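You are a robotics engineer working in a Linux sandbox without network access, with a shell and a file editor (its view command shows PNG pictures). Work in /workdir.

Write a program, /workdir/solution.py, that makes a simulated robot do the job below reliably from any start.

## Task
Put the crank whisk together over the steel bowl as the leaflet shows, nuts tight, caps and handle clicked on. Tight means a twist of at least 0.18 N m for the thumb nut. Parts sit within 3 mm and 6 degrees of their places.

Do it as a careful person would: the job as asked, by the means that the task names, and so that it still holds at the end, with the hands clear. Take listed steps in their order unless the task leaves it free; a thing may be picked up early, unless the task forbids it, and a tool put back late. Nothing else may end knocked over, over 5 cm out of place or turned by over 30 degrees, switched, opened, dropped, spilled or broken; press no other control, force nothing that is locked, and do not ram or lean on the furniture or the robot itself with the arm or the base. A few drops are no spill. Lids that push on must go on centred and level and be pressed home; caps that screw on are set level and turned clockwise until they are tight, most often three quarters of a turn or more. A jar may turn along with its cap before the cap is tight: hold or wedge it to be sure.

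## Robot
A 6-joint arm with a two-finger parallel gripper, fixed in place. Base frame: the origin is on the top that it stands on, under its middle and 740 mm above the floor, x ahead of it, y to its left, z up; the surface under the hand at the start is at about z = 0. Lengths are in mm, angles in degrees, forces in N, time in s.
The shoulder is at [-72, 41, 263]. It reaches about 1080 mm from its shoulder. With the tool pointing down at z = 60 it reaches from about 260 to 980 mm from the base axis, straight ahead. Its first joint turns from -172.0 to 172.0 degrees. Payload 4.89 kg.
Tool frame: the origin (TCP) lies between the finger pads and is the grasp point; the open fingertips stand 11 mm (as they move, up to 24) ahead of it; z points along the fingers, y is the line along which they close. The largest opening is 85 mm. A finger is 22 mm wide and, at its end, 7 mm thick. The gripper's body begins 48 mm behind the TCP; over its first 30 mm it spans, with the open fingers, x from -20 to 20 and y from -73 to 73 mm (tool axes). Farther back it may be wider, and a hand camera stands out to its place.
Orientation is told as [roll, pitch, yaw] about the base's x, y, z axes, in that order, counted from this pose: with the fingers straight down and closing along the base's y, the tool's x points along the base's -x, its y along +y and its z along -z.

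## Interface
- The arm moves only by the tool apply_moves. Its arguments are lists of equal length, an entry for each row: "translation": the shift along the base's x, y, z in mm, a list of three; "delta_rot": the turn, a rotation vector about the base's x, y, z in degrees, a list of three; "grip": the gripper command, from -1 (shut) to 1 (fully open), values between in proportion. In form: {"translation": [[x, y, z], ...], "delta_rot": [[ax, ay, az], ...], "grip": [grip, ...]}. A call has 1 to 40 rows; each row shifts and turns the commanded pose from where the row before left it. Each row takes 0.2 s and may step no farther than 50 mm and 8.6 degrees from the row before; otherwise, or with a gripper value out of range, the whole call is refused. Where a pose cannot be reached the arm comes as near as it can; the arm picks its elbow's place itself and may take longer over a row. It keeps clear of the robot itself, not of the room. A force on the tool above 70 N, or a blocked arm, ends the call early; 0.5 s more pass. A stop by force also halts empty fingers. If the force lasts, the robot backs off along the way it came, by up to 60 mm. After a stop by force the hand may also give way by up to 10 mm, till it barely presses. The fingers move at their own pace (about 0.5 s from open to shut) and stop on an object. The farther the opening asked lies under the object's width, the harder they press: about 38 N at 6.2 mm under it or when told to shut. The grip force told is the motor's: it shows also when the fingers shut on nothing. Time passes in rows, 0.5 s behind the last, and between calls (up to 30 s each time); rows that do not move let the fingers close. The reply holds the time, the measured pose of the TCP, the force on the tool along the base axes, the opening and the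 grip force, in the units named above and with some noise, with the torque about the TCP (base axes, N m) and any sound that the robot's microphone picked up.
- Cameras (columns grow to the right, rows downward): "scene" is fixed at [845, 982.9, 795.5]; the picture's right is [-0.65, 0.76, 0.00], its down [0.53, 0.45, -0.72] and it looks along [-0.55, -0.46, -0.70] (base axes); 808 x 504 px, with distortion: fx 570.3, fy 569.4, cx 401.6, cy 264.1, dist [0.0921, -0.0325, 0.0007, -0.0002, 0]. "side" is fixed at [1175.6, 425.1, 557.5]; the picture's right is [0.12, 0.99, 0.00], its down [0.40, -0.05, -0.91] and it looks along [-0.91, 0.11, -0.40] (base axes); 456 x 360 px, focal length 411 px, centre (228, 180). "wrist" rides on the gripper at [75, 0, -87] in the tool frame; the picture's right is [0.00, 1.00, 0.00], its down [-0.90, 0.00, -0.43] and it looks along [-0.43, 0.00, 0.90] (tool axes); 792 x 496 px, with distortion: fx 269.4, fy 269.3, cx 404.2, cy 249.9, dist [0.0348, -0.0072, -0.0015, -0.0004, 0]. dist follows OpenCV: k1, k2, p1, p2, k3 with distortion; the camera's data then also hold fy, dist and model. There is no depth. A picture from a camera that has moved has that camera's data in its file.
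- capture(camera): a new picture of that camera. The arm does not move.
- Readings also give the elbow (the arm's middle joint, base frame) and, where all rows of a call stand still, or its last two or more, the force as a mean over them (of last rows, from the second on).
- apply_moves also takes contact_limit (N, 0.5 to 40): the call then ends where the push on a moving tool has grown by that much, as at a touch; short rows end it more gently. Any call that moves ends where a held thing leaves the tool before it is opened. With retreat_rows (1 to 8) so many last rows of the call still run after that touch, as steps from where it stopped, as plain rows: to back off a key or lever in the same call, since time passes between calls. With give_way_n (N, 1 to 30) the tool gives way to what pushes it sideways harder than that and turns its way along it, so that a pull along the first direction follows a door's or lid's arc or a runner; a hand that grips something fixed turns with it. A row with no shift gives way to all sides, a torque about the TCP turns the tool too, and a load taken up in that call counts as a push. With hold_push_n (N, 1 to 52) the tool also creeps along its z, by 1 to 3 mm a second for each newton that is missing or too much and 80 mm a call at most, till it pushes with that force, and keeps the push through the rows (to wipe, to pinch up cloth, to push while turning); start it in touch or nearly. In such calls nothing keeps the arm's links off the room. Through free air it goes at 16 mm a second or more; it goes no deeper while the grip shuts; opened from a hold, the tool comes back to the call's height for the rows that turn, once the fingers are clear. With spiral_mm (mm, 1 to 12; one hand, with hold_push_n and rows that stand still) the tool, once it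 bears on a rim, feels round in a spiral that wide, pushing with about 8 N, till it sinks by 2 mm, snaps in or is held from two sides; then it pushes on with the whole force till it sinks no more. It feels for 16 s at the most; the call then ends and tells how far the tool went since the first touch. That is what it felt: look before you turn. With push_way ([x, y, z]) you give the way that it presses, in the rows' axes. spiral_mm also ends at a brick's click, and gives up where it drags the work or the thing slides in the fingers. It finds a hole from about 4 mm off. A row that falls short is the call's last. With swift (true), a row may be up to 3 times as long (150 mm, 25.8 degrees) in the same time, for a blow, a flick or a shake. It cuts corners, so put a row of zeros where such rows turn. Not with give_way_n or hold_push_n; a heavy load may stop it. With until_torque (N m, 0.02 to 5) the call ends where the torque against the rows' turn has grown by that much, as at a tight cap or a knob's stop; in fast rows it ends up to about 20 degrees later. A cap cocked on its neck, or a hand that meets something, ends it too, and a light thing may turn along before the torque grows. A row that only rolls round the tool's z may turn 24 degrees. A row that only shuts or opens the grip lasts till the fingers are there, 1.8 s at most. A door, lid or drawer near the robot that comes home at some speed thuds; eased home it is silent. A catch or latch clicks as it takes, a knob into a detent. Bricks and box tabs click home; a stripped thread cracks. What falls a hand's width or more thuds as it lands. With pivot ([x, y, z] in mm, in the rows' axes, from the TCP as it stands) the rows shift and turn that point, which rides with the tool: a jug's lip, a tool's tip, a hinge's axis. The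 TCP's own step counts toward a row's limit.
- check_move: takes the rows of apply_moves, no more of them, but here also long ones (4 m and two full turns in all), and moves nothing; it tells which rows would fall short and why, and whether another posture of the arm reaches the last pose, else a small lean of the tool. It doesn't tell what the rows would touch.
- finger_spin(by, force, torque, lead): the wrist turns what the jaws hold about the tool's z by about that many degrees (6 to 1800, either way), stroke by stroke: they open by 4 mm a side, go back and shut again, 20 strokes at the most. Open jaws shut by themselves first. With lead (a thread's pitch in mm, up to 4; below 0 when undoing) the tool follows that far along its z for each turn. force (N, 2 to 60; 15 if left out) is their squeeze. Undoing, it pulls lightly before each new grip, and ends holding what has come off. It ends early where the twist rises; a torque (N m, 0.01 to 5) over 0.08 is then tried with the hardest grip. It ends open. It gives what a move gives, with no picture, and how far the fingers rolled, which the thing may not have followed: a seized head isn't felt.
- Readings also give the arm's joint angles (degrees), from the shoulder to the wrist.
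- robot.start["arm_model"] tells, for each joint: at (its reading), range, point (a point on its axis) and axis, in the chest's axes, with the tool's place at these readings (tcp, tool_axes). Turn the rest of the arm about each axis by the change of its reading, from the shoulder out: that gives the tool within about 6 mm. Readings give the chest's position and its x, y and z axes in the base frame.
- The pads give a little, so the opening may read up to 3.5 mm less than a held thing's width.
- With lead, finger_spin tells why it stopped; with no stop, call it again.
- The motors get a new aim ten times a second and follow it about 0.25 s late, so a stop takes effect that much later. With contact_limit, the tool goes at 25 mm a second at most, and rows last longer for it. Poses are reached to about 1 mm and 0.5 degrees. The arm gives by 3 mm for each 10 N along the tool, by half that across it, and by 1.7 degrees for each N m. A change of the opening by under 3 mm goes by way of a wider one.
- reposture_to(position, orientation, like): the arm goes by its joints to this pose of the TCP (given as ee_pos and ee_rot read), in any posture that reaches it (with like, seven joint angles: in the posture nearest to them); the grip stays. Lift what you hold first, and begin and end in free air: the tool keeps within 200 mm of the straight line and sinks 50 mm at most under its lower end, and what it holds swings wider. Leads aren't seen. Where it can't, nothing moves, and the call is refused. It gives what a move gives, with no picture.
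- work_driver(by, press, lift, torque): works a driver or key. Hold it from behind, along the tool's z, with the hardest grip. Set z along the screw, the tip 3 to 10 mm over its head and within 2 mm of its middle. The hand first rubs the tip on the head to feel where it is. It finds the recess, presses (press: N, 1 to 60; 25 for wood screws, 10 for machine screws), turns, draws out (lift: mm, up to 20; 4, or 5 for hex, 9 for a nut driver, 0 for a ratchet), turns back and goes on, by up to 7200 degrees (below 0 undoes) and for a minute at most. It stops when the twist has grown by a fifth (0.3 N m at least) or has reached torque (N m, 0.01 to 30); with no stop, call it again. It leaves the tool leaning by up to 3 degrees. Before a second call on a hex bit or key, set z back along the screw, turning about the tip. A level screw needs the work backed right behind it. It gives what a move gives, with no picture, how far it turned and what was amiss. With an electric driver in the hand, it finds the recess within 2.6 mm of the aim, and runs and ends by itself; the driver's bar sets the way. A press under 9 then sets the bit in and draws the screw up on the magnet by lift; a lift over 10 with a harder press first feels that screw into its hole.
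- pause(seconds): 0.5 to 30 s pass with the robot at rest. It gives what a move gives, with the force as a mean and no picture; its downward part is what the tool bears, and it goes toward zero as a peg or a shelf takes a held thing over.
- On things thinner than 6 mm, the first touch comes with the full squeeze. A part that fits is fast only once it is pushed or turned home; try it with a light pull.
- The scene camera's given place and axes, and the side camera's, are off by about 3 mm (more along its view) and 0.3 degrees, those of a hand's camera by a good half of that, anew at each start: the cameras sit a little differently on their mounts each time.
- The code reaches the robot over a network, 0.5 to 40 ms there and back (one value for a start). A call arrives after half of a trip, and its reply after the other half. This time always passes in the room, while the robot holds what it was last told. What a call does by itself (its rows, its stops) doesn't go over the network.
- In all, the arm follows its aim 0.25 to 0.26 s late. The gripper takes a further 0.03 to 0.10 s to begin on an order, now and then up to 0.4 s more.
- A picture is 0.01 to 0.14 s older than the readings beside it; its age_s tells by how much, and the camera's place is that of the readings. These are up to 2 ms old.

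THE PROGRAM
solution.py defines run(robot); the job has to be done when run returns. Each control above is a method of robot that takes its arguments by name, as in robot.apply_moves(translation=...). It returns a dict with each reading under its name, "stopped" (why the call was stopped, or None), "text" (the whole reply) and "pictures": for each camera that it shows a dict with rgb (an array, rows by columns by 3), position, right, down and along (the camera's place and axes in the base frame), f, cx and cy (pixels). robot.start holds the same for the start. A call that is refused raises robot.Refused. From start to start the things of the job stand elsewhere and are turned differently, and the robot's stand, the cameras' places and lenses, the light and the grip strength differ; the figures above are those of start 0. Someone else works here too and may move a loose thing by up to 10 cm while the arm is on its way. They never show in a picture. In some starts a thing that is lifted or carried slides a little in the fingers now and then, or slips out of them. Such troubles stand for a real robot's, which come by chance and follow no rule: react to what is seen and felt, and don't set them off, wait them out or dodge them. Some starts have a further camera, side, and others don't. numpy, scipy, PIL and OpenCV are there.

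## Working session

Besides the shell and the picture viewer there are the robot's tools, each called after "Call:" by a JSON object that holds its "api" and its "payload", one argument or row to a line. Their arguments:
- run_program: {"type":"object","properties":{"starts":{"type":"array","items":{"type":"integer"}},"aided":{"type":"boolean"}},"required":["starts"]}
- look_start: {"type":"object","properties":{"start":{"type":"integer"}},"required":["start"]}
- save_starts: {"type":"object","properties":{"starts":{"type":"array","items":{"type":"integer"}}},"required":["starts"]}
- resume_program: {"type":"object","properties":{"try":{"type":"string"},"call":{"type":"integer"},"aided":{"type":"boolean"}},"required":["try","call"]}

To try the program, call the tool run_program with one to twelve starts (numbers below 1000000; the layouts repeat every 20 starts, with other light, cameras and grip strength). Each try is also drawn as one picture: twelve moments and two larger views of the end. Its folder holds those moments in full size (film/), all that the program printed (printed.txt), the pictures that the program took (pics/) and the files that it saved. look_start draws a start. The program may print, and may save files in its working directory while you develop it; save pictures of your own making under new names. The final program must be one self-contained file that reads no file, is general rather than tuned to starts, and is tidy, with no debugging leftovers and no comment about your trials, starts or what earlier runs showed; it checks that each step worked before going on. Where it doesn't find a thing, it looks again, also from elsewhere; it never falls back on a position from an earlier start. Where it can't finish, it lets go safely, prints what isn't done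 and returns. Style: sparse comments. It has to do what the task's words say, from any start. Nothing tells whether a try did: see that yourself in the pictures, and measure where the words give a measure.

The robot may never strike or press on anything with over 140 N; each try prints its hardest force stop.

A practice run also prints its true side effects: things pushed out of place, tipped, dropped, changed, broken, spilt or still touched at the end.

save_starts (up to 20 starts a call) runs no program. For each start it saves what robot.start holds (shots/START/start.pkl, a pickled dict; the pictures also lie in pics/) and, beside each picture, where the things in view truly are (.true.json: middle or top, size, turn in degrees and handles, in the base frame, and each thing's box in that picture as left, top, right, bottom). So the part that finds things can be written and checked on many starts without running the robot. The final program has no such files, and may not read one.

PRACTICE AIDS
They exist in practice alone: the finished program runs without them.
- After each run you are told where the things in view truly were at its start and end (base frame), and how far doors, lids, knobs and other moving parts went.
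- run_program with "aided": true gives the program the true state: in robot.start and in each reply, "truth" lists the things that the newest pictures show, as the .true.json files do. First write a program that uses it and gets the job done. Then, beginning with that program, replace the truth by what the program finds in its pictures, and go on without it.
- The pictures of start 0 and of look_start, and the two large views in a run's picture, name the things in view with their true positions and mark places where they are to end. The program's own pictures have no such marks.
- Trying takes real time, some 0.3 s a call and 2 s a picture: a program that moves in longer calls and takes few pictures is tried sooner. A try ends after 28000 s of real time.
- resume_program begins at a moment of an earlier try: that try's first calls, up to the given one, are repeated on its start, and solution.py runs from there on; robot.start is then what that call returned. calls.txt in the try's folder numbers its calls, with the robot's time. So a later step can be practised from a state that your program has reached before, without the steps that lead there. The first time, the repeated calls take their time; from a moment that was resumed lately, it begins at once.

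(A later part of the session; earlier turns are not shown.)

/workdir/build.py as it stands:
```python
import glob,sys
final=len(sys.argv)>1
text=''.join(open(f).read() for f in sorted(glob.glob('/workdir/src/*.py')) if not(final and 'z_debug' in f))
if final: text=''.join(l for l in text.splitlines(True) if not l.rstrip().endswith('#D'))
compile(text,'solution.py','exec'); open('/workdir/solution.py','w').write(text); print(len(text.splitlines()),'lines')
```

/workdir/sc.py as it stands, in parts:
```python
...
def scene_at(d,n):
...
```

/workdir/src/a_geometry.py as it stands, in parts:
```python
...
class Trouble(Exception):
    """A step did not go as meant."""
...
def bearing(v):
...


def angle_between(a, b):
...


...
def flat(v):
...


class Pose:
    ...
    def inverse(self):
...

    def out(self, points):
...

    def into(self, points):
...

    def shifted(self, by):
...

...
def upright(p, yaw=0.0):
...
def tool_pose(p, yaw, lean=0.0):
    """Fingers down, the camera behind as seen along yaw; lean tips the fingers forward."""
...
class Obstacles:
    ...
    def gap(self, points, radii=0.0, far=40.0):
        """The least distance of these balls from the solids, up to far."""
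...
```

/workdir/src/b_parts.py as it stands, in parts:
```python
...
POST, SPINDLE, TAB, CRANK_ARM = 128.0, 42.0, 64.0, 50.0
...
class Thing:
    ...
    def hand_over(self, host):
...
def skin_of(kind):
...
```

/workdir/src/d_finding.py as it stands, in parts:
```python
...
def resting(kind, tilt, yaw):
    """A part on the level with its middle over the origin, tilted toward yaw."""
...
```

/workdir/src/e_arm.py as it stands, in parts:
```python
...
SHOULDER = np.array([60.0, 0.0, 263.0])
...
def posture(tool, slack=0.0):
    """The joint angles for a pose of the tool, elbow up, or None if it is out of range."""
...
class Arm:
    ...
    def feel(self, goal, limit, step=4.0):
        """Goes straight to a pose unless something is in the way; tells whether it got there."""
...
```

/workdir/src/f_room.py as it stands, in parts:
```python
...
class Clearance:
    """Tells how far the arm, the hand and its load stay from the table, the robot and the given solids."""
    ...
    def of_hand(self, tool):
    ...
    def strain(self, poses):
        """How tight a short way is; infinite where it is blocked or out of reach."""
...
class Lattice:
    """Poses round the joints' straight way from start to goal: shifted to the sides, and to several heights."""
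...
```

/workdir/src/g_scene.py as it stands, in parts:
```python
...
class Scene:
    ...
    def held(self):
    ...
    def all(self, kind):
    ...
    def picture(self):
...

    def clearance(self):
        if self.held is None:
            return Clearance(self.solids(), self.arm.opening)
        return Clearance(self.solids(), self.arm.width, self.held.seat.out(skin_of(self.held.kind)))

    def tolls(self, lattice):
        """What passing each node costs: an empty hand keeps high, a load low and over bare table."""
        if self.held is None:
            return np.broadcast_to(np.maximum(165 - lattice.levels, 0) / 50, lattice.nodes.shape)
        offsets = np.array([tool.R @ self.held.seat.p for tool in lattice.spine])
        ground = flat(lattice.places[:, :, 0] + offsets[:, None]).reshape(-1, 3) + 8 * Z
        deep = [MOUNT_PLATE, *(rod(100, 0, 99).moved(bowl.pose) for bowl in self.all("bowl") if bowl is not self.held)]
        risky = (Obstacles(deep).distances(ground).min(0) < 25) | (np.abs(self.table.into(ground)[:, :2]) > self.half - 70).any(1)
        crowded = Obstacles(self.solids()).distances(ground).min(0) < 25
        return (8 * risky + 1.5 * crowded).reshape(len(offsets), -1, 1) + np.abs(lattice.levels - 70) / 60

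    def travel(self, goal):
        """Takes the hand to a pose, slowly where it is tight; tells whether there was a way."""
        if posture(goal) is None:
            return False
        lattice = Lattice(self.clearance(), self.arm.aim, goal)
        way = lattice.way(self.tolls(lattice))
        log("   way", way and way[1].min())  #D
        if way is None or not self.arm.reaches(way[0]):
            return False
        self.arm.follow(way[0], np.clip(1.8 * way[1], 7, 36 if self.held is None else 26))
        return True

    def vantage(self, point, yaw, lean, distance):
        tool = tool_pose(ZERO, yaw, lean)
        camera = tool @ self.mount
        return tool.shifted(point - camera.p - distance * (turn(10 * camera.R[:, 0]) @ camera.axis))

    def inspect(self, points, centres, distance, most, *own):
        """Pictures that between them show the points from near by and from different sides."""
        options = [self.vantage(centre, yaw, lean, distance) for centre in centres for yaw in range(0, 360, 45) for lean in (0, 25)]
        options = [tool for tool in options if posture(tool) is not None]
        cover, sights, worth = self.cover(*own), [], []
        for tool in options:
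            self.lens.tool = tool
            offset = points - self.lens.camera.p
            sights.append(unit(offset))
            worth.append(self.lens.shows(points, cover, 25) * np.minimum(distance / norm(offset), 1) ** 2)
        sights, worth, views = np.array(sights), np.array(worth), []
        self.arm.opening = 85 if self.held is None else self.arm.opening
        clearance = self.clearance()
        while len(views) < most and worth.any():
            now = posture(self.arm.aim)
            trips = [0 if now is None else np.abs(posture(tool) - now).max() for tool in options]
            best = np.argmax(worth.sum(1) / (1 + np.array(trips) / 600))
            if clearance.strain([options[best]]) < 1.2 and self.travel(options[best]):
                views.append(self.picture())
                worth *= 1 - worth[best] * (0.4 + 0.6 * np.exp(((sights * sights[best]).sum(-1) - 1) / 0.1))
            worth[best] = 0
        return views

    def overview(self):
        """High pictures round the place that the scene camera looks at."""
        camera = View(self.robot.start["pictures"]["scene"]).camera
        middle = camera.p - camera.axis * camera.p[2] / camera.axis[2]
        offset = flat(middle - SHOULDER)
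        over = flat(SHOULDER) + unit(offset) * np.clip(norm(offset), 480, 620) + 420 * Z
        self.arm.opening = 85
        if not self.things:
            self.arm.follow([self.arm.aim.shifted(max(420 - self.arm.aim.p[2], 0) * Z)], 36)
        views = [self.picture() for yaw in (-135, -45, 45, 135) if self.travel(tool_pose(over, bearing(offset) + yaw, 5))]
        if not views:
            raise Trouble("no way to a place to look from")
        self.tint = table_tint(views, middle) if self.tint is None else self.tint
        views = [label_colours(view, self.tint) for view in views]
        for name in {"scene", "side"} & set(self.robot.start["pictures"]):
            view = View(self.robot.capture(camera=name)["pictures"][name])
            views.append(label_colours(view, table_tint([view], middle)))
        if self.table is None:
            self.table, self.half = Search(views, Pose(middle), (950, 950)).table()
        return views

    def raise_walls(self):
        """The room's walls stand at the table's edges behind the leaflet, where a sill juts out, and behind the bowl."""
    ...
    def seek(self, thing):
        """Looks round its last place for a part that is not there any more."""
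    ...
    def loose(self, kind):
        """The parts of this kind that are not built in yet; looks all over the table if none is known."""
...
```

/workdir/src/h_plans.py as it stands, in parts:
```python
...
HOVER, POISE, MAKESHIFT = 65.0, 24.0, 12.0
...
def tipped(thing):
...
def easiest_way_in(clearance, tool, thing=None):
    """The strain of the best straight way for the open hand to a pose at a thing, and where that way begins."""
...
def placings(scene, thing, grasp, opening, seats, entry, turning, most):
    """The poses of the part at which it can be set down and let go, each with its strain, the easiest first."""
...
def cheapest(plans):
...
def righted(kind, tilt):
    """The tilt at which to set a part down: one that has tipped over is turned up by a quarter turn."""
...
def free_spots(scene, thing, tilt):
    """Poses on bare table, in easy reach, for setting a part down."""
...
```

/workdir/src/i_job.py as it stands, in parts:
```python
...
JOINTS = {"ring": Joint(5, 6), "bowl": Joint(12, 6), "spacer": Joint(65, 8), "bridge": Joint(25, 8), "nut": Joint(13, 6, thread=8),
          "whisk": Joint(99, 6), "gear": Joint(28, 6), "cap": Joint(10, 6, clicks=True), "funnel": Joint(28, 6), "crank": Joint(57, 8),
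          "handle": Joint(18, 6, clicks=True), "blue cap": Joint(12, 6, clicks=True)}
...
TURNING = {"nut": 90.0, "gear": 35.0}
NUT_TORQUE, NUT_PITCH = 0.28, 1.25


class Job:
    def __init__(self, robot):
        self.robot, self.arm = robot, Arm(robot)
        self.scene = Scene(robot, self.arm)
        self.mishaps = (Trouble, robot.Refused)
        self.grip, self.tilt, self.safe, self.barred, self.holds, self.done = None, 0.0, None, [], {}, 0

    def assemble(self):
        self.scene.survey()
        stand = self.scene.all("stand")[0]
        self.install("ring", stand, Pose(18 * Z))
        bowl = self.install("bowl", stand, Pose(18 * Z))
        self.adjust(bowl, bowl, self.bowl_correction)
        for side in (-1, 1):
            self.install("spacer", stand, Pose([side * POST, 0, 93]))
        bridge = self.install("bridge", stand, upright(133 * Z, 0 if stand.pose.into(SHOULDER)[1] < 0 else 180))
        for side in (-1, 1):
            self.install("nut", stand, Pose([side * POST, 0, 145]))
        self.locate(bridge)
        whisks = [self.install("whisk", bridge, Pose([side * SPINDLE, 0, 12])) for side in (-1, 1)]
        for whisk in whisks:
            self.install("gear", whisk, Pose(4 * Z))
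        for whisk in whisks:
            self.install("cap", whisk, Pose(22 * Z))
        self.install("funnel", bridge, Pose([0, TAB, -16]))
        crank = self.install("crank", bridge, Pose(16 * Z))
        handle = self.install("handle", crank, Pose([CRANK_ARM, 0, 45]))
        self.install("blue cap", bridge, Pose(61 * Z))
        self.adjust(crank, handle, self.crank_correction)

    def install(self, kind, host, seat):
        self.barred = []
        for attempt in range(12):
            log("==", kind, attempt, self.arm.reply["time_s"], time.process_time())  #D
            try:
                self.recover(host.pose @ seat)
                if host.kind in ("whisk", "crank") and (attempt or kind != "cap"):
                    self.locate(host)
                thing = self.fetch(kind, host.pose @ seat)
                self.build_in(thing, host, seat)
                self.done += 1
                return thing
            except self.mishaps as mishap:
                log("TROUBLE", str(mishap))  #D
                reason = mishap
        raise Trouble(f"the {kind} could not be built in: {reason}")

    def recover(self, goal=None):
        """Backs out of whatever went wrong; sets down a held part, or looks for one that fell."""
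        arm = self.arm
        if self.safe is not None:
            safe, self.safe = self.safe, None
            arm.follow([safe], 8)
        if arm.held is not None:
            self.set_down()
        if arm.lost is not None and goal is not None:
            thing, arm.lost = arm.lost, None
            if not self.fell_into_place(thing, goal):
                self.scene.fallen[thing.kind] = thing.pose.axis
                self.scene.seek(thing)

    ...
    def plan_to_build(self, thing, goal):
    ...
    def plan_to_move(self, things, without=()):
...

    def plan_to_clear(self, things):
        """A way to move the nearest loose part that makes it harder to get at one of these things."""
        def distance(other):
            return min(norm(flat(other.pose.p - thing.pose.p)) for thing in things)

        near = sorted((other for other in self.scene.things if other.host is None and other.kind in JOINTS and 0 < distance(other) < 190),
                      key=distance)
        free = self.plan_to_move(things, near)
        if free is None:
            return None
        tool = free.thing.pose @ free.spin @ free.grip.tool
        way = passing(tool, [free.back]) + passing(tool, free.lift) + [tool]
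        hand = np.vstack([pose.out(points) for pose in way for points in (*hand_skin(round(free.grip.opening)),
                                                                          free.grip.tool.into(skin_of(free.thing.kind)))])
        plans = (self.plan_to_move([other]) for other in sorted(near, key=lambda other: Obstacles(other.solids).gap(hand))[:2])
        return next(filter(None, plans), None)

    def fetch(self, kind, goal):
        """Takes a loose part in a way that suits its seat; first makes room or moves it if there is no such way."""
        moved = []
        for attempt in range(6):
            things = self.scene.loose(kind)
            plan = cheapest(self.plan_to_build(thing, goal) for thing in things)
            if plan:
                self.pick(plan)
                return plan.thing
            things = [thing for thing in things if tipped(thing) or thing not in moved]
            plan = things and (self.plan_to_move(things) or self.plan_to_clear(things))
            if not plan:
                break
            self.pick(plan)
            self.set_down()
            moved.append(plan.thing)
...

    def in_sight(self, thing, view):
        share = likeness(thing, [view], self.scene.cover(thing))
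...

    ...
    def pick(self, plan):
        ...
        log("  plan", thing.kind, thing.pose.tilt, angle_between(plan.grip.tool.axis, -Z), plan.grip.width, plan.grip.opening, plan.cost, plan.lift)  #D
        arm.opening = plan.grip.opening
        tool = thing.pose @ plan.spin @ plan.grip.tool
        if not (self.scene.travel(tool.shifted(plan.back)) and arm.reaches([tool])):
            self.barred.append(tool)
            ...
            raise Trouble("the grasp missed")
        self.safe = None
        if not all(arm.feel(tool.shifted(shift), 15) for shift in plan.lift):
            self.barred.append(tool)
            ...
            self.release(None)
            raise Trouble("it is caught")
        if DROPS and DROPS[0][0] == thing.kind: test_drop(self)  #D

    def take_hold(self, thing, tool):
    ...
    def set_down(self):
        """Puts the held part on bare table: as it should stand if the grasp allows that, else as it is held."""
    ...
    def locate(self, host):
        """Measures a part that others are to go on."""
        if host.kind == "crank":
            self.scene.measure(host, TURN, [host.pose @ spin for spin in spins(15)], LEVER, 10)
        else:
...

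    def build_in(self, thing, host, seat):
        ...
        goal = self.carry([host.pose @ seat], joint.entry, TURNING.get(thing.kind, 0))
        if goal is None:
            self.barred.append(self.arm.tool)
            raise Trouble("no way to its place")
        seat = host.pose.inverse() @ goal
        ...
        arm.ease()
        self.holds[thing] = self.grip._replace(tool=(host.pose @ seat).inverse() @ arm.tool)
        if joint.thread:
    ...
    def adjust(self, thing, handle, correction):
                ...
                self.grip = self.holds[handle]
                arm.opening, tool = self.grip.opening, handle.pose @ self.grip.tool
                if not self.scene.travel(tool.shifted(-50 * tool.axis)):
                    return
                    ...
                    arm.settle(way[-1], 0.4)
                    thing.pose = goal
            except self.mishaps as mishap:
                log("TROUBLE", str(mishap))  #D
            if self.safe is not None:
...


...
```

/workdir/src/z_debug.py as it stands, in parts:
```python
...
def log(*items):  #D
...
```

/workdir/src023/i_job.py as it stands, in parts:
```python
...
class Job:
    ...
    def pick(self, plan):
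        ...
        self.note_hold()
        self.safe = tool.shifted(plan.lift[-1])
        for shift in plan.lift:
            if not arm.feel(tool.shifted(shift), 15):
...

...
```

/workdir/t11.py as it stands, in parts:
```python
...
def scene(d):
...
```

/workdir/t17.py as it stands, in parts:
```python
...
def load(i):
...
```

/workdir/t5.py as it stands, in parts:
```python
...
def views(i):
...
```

```bash
cd /workdir && python3 - <<'E'
p='/workdir/src/g_scene.py'; s=open(p).read()
a=s.index('    def clearance(self):'); b=s.index('    def tolls(')
s=s[:a]+s[b:]
a=s.index('    def travel('); b=s.index('    def vantage(')
s=s[:a]+'''    def travel(self, goal, opening=None):
        """Takes the hand to a pose, slowly where it is tight; tells whether there was a way."""
        arm, solids = self.arm, self.solids()
        if posture(goal) is None:
            return False
        if opening is not None and (opening < arm.opening or Clearance(solids, opening).of_hand(arm.aim) > 4):
            arm.opening = opening
        lattice = Lattice(Clearance(solids, arm.opening) if self.held is None else
                          Clearance(solids, arm.width, self.held.seat.out(skin_of(self.held.kind))), arm.aim, goal)
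        way = lattice.way(self.tolls(lattice))
        if way is None or way[1].min() < 8: log("   way", way and way[1].min())  #D
        if way is None or not arm.reaches(way[0]):
            return False
        arm.follow(way[0], np.clip(1.8 * way[1], 7, 36 if self.held is None else 26))
        if opening not in (None, arm.opening):
            arm.grip(opening)
        return True

    def view_from(self, tool):
        """A list with the picture from this pose, empty if the hand does not get there."""
        try:
            return [self.picture()] if self.travel(tool, 85) else []
        except Trouble as trouble:  #D
            log("TROUBLE looking", str(trouble))  #D
            return []  #D
        except Trouble:
            return []

'''+s[b:]
s=s.replace('''        self.arm.opening = 85 if self.held is None else self.arm.opening
        clearance = self.clearance()
''','''        clearance = Clearance(self.solids(), 85)
''')
s=s.replace('''            if clearance.strain([options[best]]) < 1.2 and self.travel(options[best]):
                views.append(self.picture())
''','''            seen = self.view_from(options[best]) if clearance.strain([options[best]]) < 1.2 else []
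            if seen:
                views += seen
''')
s=s.replace('''        self.arm.opening = 85
        if not self.things:''','''        if not self.things:''')
s=s.replace("views = [self.picture() for yaw in (-135, -45, 45, 135) if self.travel(tool_pose(over, bearing(offset) + yaw, 5))]","views = [view for yaw in (-135, -45, 45, 135) for view in self.view_from(tool_pose(over, bearing(offset) + yaw, 5))]")
open(p,'w').write(s)

p='/workdir/src/i_job.py'; s=open(p).read()
s=s.replace('''        self.locate(bridge)
''','')
s=s.replace('''                if host.kind in ("whisk", "crank") and (attempt or kind != "cap"):
                    self.locate(host)
''','''                if host not in self.located:
                    self.locate(host)
''')
s=s.replace('''        self.grip, self.tilt, self.safe, self.barred, self.holds, self.done = None, 0.0, None, [], {}, 0
''','''        self.grip, self.tilt, self.safe, self.done = None, 0.0, None, 0
        self.barred, self.located, self.holds = [], set(), {}
''')
s=s.replace('''        stand = self.scene.all("stand")[0]
''','''        stand = self.scene.all("stand")[0]
        self.located.add(stand)
''')
s=s.replace('''        """Measures a part that others are to go on."""
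''','''        """Measures a part that others are to go on."""
        self.located.add(host)
''')
s=s.replace('''            self.set_down()
            if thing.fell and joint.clicks:
                thing.pose = resting(thing.kind, 180, 0).shifted(flat(thing.pose.p))
            self.locate(host)
''','''            self.located.discard(host)
            self.set_down()
            if thing.fell and joint.clicks:
                thing.pose = resting(thing.kind, 180, 0).shifted(flat(thing.pose.p))
''')
s=s.replace('''        arm.opening = plan.grip.opening
        tool = thing.pose @ plan.spin @ plan.grip.tool
        if not (self.scene.travel(tool.shifted(plan.back)) and''','''        tool = thing.pose @ plan.spin @ plan.grip.tool
        if not (self.scene.travel(tool.shifted(plan.back), plan.grip.opening) and''')
s=s.replace('''        self.safe = None
        if not all(arm.feel(tool.shifted(shift), 15) for shift in plan.lift):''','''        self.safe = tool.shifted(plan.lift[-1])
        if not all(arm.feel(tool.shifted(shift), 15) for shift in plan.lift):''')
s=s.replace('''            raise Trouble("it is caught")
''','''            raise Trouble("it is caught")
        self.safe = None
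''')
s=s.replace("self.grip._replace(tool=(host.pose @ seat).inverse() @ arm.tool)","self.grip._replace(tool=host.pose.inverse() @ arm.tool)")
s=s.replace('''                arm.opening, tool = self.grip.opening, handle.pose @ self.grip.tool
                if not self.scene.travel(tool.shifted(-50 * tool.axis)):''','''                tool = handle.host.pose @ self.grip.tool
                if not self.scene.travel(tool.shifted(-50 * tool.axis), self.grip.opening):''')
s=s.replace('''                    thing.pose = goal
''','''                    thing.pose = goal
                    self.holds[handle] = self.grip._replace(tool=handle.host.pose.inverse() @ arm.tool)
''')
s=s.replace('''        if goal is None:
            self.barred.append(self.arm.tool)
            raise''','''        if goal is None:
            raise''')
open(p,'w').write(s)
E
cat > t16.py <<'E'
from t17 import *
import time
class FA:
    def __init__(s,tool): s.tool=s.pose=s.aim=tool; s.width=s.opening=85; s.held=None; s.n=0
    def reaches(s,p): return True
    def grip(s,o): s.opening=o
    def follow(s,p,st,**k): s.path=[s.aim]+p; s.st=np.array(st); s.tool=s.pose=s.aim=p[-1]
def load2(i):
    if i in (5,8,9,14):
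        import sc as S
        d=f'runs/023_start{i}'; n=next(n for n in range(1,40) if len(pickle.load(open(f'{d}/p{n:03d}.pkl','rb'))['state']['things'])==20)
        sc=S.scene_at(d,n)[0]
    else: sc=load(i); sc.raise_walls()
    sc.fallen={}; return sc
def walk(sc,routes=True):
    stand=sc.all('stand')[0]; out=[]; J=Job.__new__(Job); J.scene=sc; J.barred=[]; arm=sc.arm=FA(tool_pose(flat(stand.pose.p)+400*Z,bearing(stand.pose.p-SHOULDER))); paths=[]
    def go(goal,tag,op=None):
        t0=time.process_time(); ok=sc.travel(goal,op); dt=time.process_time()-t0
        if not ok: out.append(f'NOWAY-{tag}({dt:.0f}s)'); arm.aim=arm.tool=arm.pose=goal
        else:
            paths.append((tag,arm.held,arm.path))
            if arm.st.min()<12 or dt>3: out.append(f'[{tag} g{arm.st.min()/1.8:.0f} {dt:.0f}s]')
    def do(pl,seats,entry,turning=0):
        t=pl.thing; t.pose=t.pose@pl.spin; tool=t.pose@pl.grip.tool
        if routes: go(tool.shifted(pl.back),'to-'+t.kind[:3],pl.grip.opening)
        arm.tool=arm.pose=arm.aim=tool; t.hand_over(arm); arm.held=t; arm.width=pl.grip.width; arm.tool=arm.pose=arm.aim=tool.shifted(pl.lift[-1])
        pose=placings(sc,t,pl.grip.tool,pl.grip.width+10,seats,entry,turning,8)[0][1]
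        if routes: go(pose.shifted((entry+POISE)*Z)@t.seat.inverse(),'with-'+t.kind[:3])
        t.host=None; t.seat=pose; arm.held=None; arm.opening=arm.width=pl.grip.opening; tool=pose@pl.grip.tool
        arm.tool=arm.pose=arm.aim=tool.shifted(easiest_way_in(Clearance(sc.solids(t),arm.opening),tool,t)[1])
    def text(pl): return f'{angle_between(pl.grip.tool.axis,-Z):.0f}w{pl.grip.width:.0f}/{pl.cost:.0f}'+('*' if len(pl.lift)>1 else '')
    def step(kind,host,seat):
        goal=host.pose@seat; moved=[]
        for a in range(5):
            t0=time.process_time(); pl,build=J.next_move(sc.loose(kind),goal,moved); dt=time.process_time()-t0
            if not pl: out.append(kind+':NONE!!!'); t=sc.loose(kind)[0]; break
            t=pl.thing
            if pl.cost>5 or not build or dt>8: out.append(f"{'' if build else 'MOVE-'}{t.kind[:3]}:{text(pl)}({dt:.0f}s)")
            if build: do(pl,[goal],JOINTS[kind].entry,TURNING.get(kind,0)); break
            do(pl,free_spots(sc,t,righted(t.kind,t.pose.tilt)),0); moved.append(t)
        t.host=host; t.seat=seat; return t
    step("ring", stand, Pose(18 * Z)); step("bowl", stand, Pose(18 * Z))
    for side in (-1, 1): step("spacer", stand, Pose([side * POST, 0, 93]))
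    bridge = step("bridge", stand, upright(133 * Z, 0 if stand.pose.into(SHOULDER)[1] < 0 else 180))
    for side in (-1, 1): step("nut", stand, Pose([side * POST, 0, 145]))
    whisks = [step("whisk", bridge, Pose([side * SPINDLE, 0, 12])) for side in (-1, 1)]
    for whisk in whisks: step("gear", whisk, Pose(4 * Z))
    for whisk in whisks: step("cap", whisk, Pose(22 * Z))
    step("funnel", bridge, Pose([0, TAB, -16])); crank = step("crank", bridge, Pose(16 * Z))
    step("handle", crank, Pose([CRANK_ARM, 0, 45])); step("blue cap", bridge, Pose(61 * Z))
    walk.paths=paths
    return ' '.join(out)
if __name__=='__main__':
  for i in map(int,sys.argv[1:]):
    sc=load2(i); t0=time.process_time()
    print(i,walk(sc),round(time.process_time()-t0),flush=True)
E
python3 - <<'E'
p='/workdir/src/i_job.py'; s=open(p).read()
a=s.index('    def fetch('); b=s.index('    def in_sight(')
s=s[:a]+'''    def next_move(self, things, goal, moved):
        """A plan to build one of the things in, or else to move it or a neighbour; tells which of the two it is."""
        direct = cheapest(self.plan_to_build(thing, goal) for thing in things)
        if direct and direct.cost < AWKWARD:
            return direct, True
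        things = [thing for thing in things if tipped(thing) or thing not in moved]
        aside = self.plan_to_move(things)
        if things and not (aside and aside.cost % MAKESHIFT < AWKWARD):
            aside = cheapest([aside, self.plan_to_clear(things, moved)])
        return (direct, True) if direct and not (aside and aside.cost + 2 < direct.cost) else (aside, False)

    def fetch(self, kind, goal):
        """Takes a loose part in a way that suits its seat; first makes room or moves it if there is no good way."""
        moved = []
        for attempt in range(6):
            plan, direct = self.next_move(self.scene.loose(kind), goal, moved)
            if plan is None:
                break
            self.pick(plan)
            if direct:
                return plan.thing
            self.set_down()
            moved.append(plan.thing)
        self.barred = []
        self.scene.seek(self.scene.loose(kind)[0])
        raise Trouble("no way to take it")

'''+s[b:]
s=s.replace("def plan_to_clear(self, things):","def plan_to_clear(self, things, moved):")
s=s.replace('''        near = sorted((other for other in self.scene.things if other.host is None and other.kind in JOINTS and 0 < distance(other) < 190),
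                      key=distance)
''','''        near = [other for other in self.scene.things
                if other.host is None and other.kind in JOINTS and other not in moved and 0 < distance(other) < 190]
''')
s=s.replace('''        plans = (self.plan_to_move([other]) for other in sorted(near, key=lambda other: Obstacles(other.solids).gap(hand))[:2])
''','''        gaps = {other: Obstacles(other.solids).gap(hand) for other in near}
        plans = (self.plan_to_move([other]) for other in sorted(near, key=gaps.get)[:2] if gaps[other] < 12)
''')
s=s.replace("if things and not (aside and aside.cost % MAKESHIFT < AWKWARD):","if things and not (aside and aside.cost - aside.grip.cost < AWKWARD):")
s=s.replace('''NUT_TORQUE, NUT_PITCH = 0.28, 1.25
''','''NUT_TORQUE, NUT_PITCH = 0.28, 1.25
AWKWARD = 10.0
''')
open(p,'w').write(s)
E
python3 build.py; (timeout 560 python3 t16.py 0 2 4 7 10 12 > /tmp/w1.txt 2>&1 &) ; timeout 560 python3 t16.py 14 1 6 11 13 > /tmp/w2.txt 2>&1; sleep 5; cat /tmp/w1.txt /tmp/w2.txt
```

```text
2059 lines
0 rin:0w12/6(14s) MOVE-fun:0w58/1(10s) MOVE-cra:30w22/8(10s) MOVE-gea:36w27/30*(4s) [with-gea g4 1s] 85
2 rin:22w12/7(7s) [with-rin g4 0s] MOVE-nut:8w28/2(1s) whi:45w9/6(4s) MOVE-whi:90w33/23*(8s) [with-whi g4 0s] gea:0w27/4(10s) 68
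4 rin:0w12/5(11s) spa:8w22/7*(4s) bri:0w8/7(0s) [with-bri g6 0s] MOVE-whi:90w9/6(1s) whi:75w9/6(2s) gea:0w27/3(8s) gea:8w27/5(5s) 66
7 rin:30w12/7(7s) [with-rin g4 0s] bri:0w8/7(0s) [with-bri g4 0s] MOVE-whi:90w7/16*(7s) [with-whi g6 1s] MOVE-whi:90w7/17(2s) MOVE-cra:15w55/16(3s) blu:22w21/6*(10s) [with-blu g5 1s] 75
10 rin:0w12/4(9s) MOVE-nut:0w28/1(2s) nut:NONE!!! whi:75w9/7(1s) cra:22w22/5(1s) 65
14 rin:8w12/5(13s) spa:22w22/6(4s) nut:0w28/6(1s) gea:0w27/3(9s) 75
1 rin:0w12/5(9s) bri:15w8/9*(1s) [with-bri g4 0s] nut:0w28/5(2s) nut:0w28/6(1s) whi:60w9/5(7s) whi:60w9/6*(5s) gea:8w27/5(10s) gea:30w27/9(3s) [with-gea g6 1s] 64
6 rin:30w12/8(6s) [with-rin g4 0s] bri:0w8/7(0s) MOVE-nut:8w28/2(1s) whi:30w9/4(9s) whi:30w7/15*(17s) cra:22w22/5(2s) 73
11 rin:22w12/7(11s) bri:22w8/10*(1s) [with-bri g4 0s] MOVE-nut:13w28/37(16s) whi:75w9/5(3s) MOVE-whi:105w7/16(8s) [to-whi g6 0s] cra:22w22/7(1s) 85
13 MOVE-nut:22w28/5(5s) whi:75w9/7(2s) MOVE-whi:90w7/17*(5s) [with-whi g4 0s] gea:30w27/7(4s) 69
```

```bash
cd /workdir && ls && wc -l src/*.py && df -h /workdir | tail -1 && cat /tmp/w1.txt 2>/dev/null | tail -20
```

```text
__pycache__
build.py
cal.py
dev.py
ev.py
exp_rest.py
geo.py
leaf.py
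lg.sh
lib0.py
lib1.py
pics
pq.sh
pr.sh
runs
rv.py
sc.py
shots
show.py
solution.py
src
src023
start0
steps1.py
survey0.py
survey1.py
t1.py
t10.py
t11.py
t12.py
t13.py
t14.py
t15.py
t16.py
t17.py
t18.py
t19.py
t2.py
t20.py
t21.py
t22.py
t23.py
t24.py
t25.py
t26.py
t27.py
t3.py
t4.py
t5.py
t6.py
t7.py
t8.py
t9.py
topv.py
truth.py
tv.py
v
whisks.pkl
   234 src/a_geometry.py
   120 src/b_parts.py
   181 src/c_vision.py
   234 src/d_finding.py
   155 src/e_arm.py
   125 src/f_room.py
   305 src/g_scene.py
   245 src/h_plans.py
   408 src/i_job.py
    52 src/z_debug.py
  2059 total
/dev/vda        252G  3.8G   78G   5% /
0 rin:0w12/6(14s) MOVE-fun:0w58/1(10s) MOVE-cra:30w22/8(10s) MOVE-gea:36w27/30*(4s) [with-gea g4 1s] 85
2 rin:22w12/7(7s) [with-rin g4 0s] MOVE-nut:8w28/2(1s) whi:45w9/6(4s) MOVE-whi:90w33/23*(8s) [with-whi g4 0s] gea:0w27/4(10s) 68
4 rin:0w12/5(11s) spa:8w22/7*(4s) bri:0w8/7(0s) [with-bri g6 0s] MOVE-whi:90w9/6(1s) whi:75w9/6(2s) gea:0w27/3(8s) gea:8w27/5(5s) 66
7 rin:30w12/7(7s) [with-rin g4 0s] bri:0w8/7(0s) [with-bri g4 0s] MOVE-whi:90w7/16*(7s) [with-whi g6 1s] MOVE-whi:90w7/17(2s) MOVE-cra:15w55/16(3s) blu:22w21/6*(10s) [with-blu g5 1s] 75
10 rin:0w12/4(9s) MOVE-nut:0w28/1(2s) nut:NONE!!! whi:75w9/7(1s) cra:22w22/5(1s) 65
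12 rin:15w12/6(10s) MOVE-whi:90w33/29(5s) [with-whi g4 0s] MOVE-gea:45w27/12(4s) 63
```

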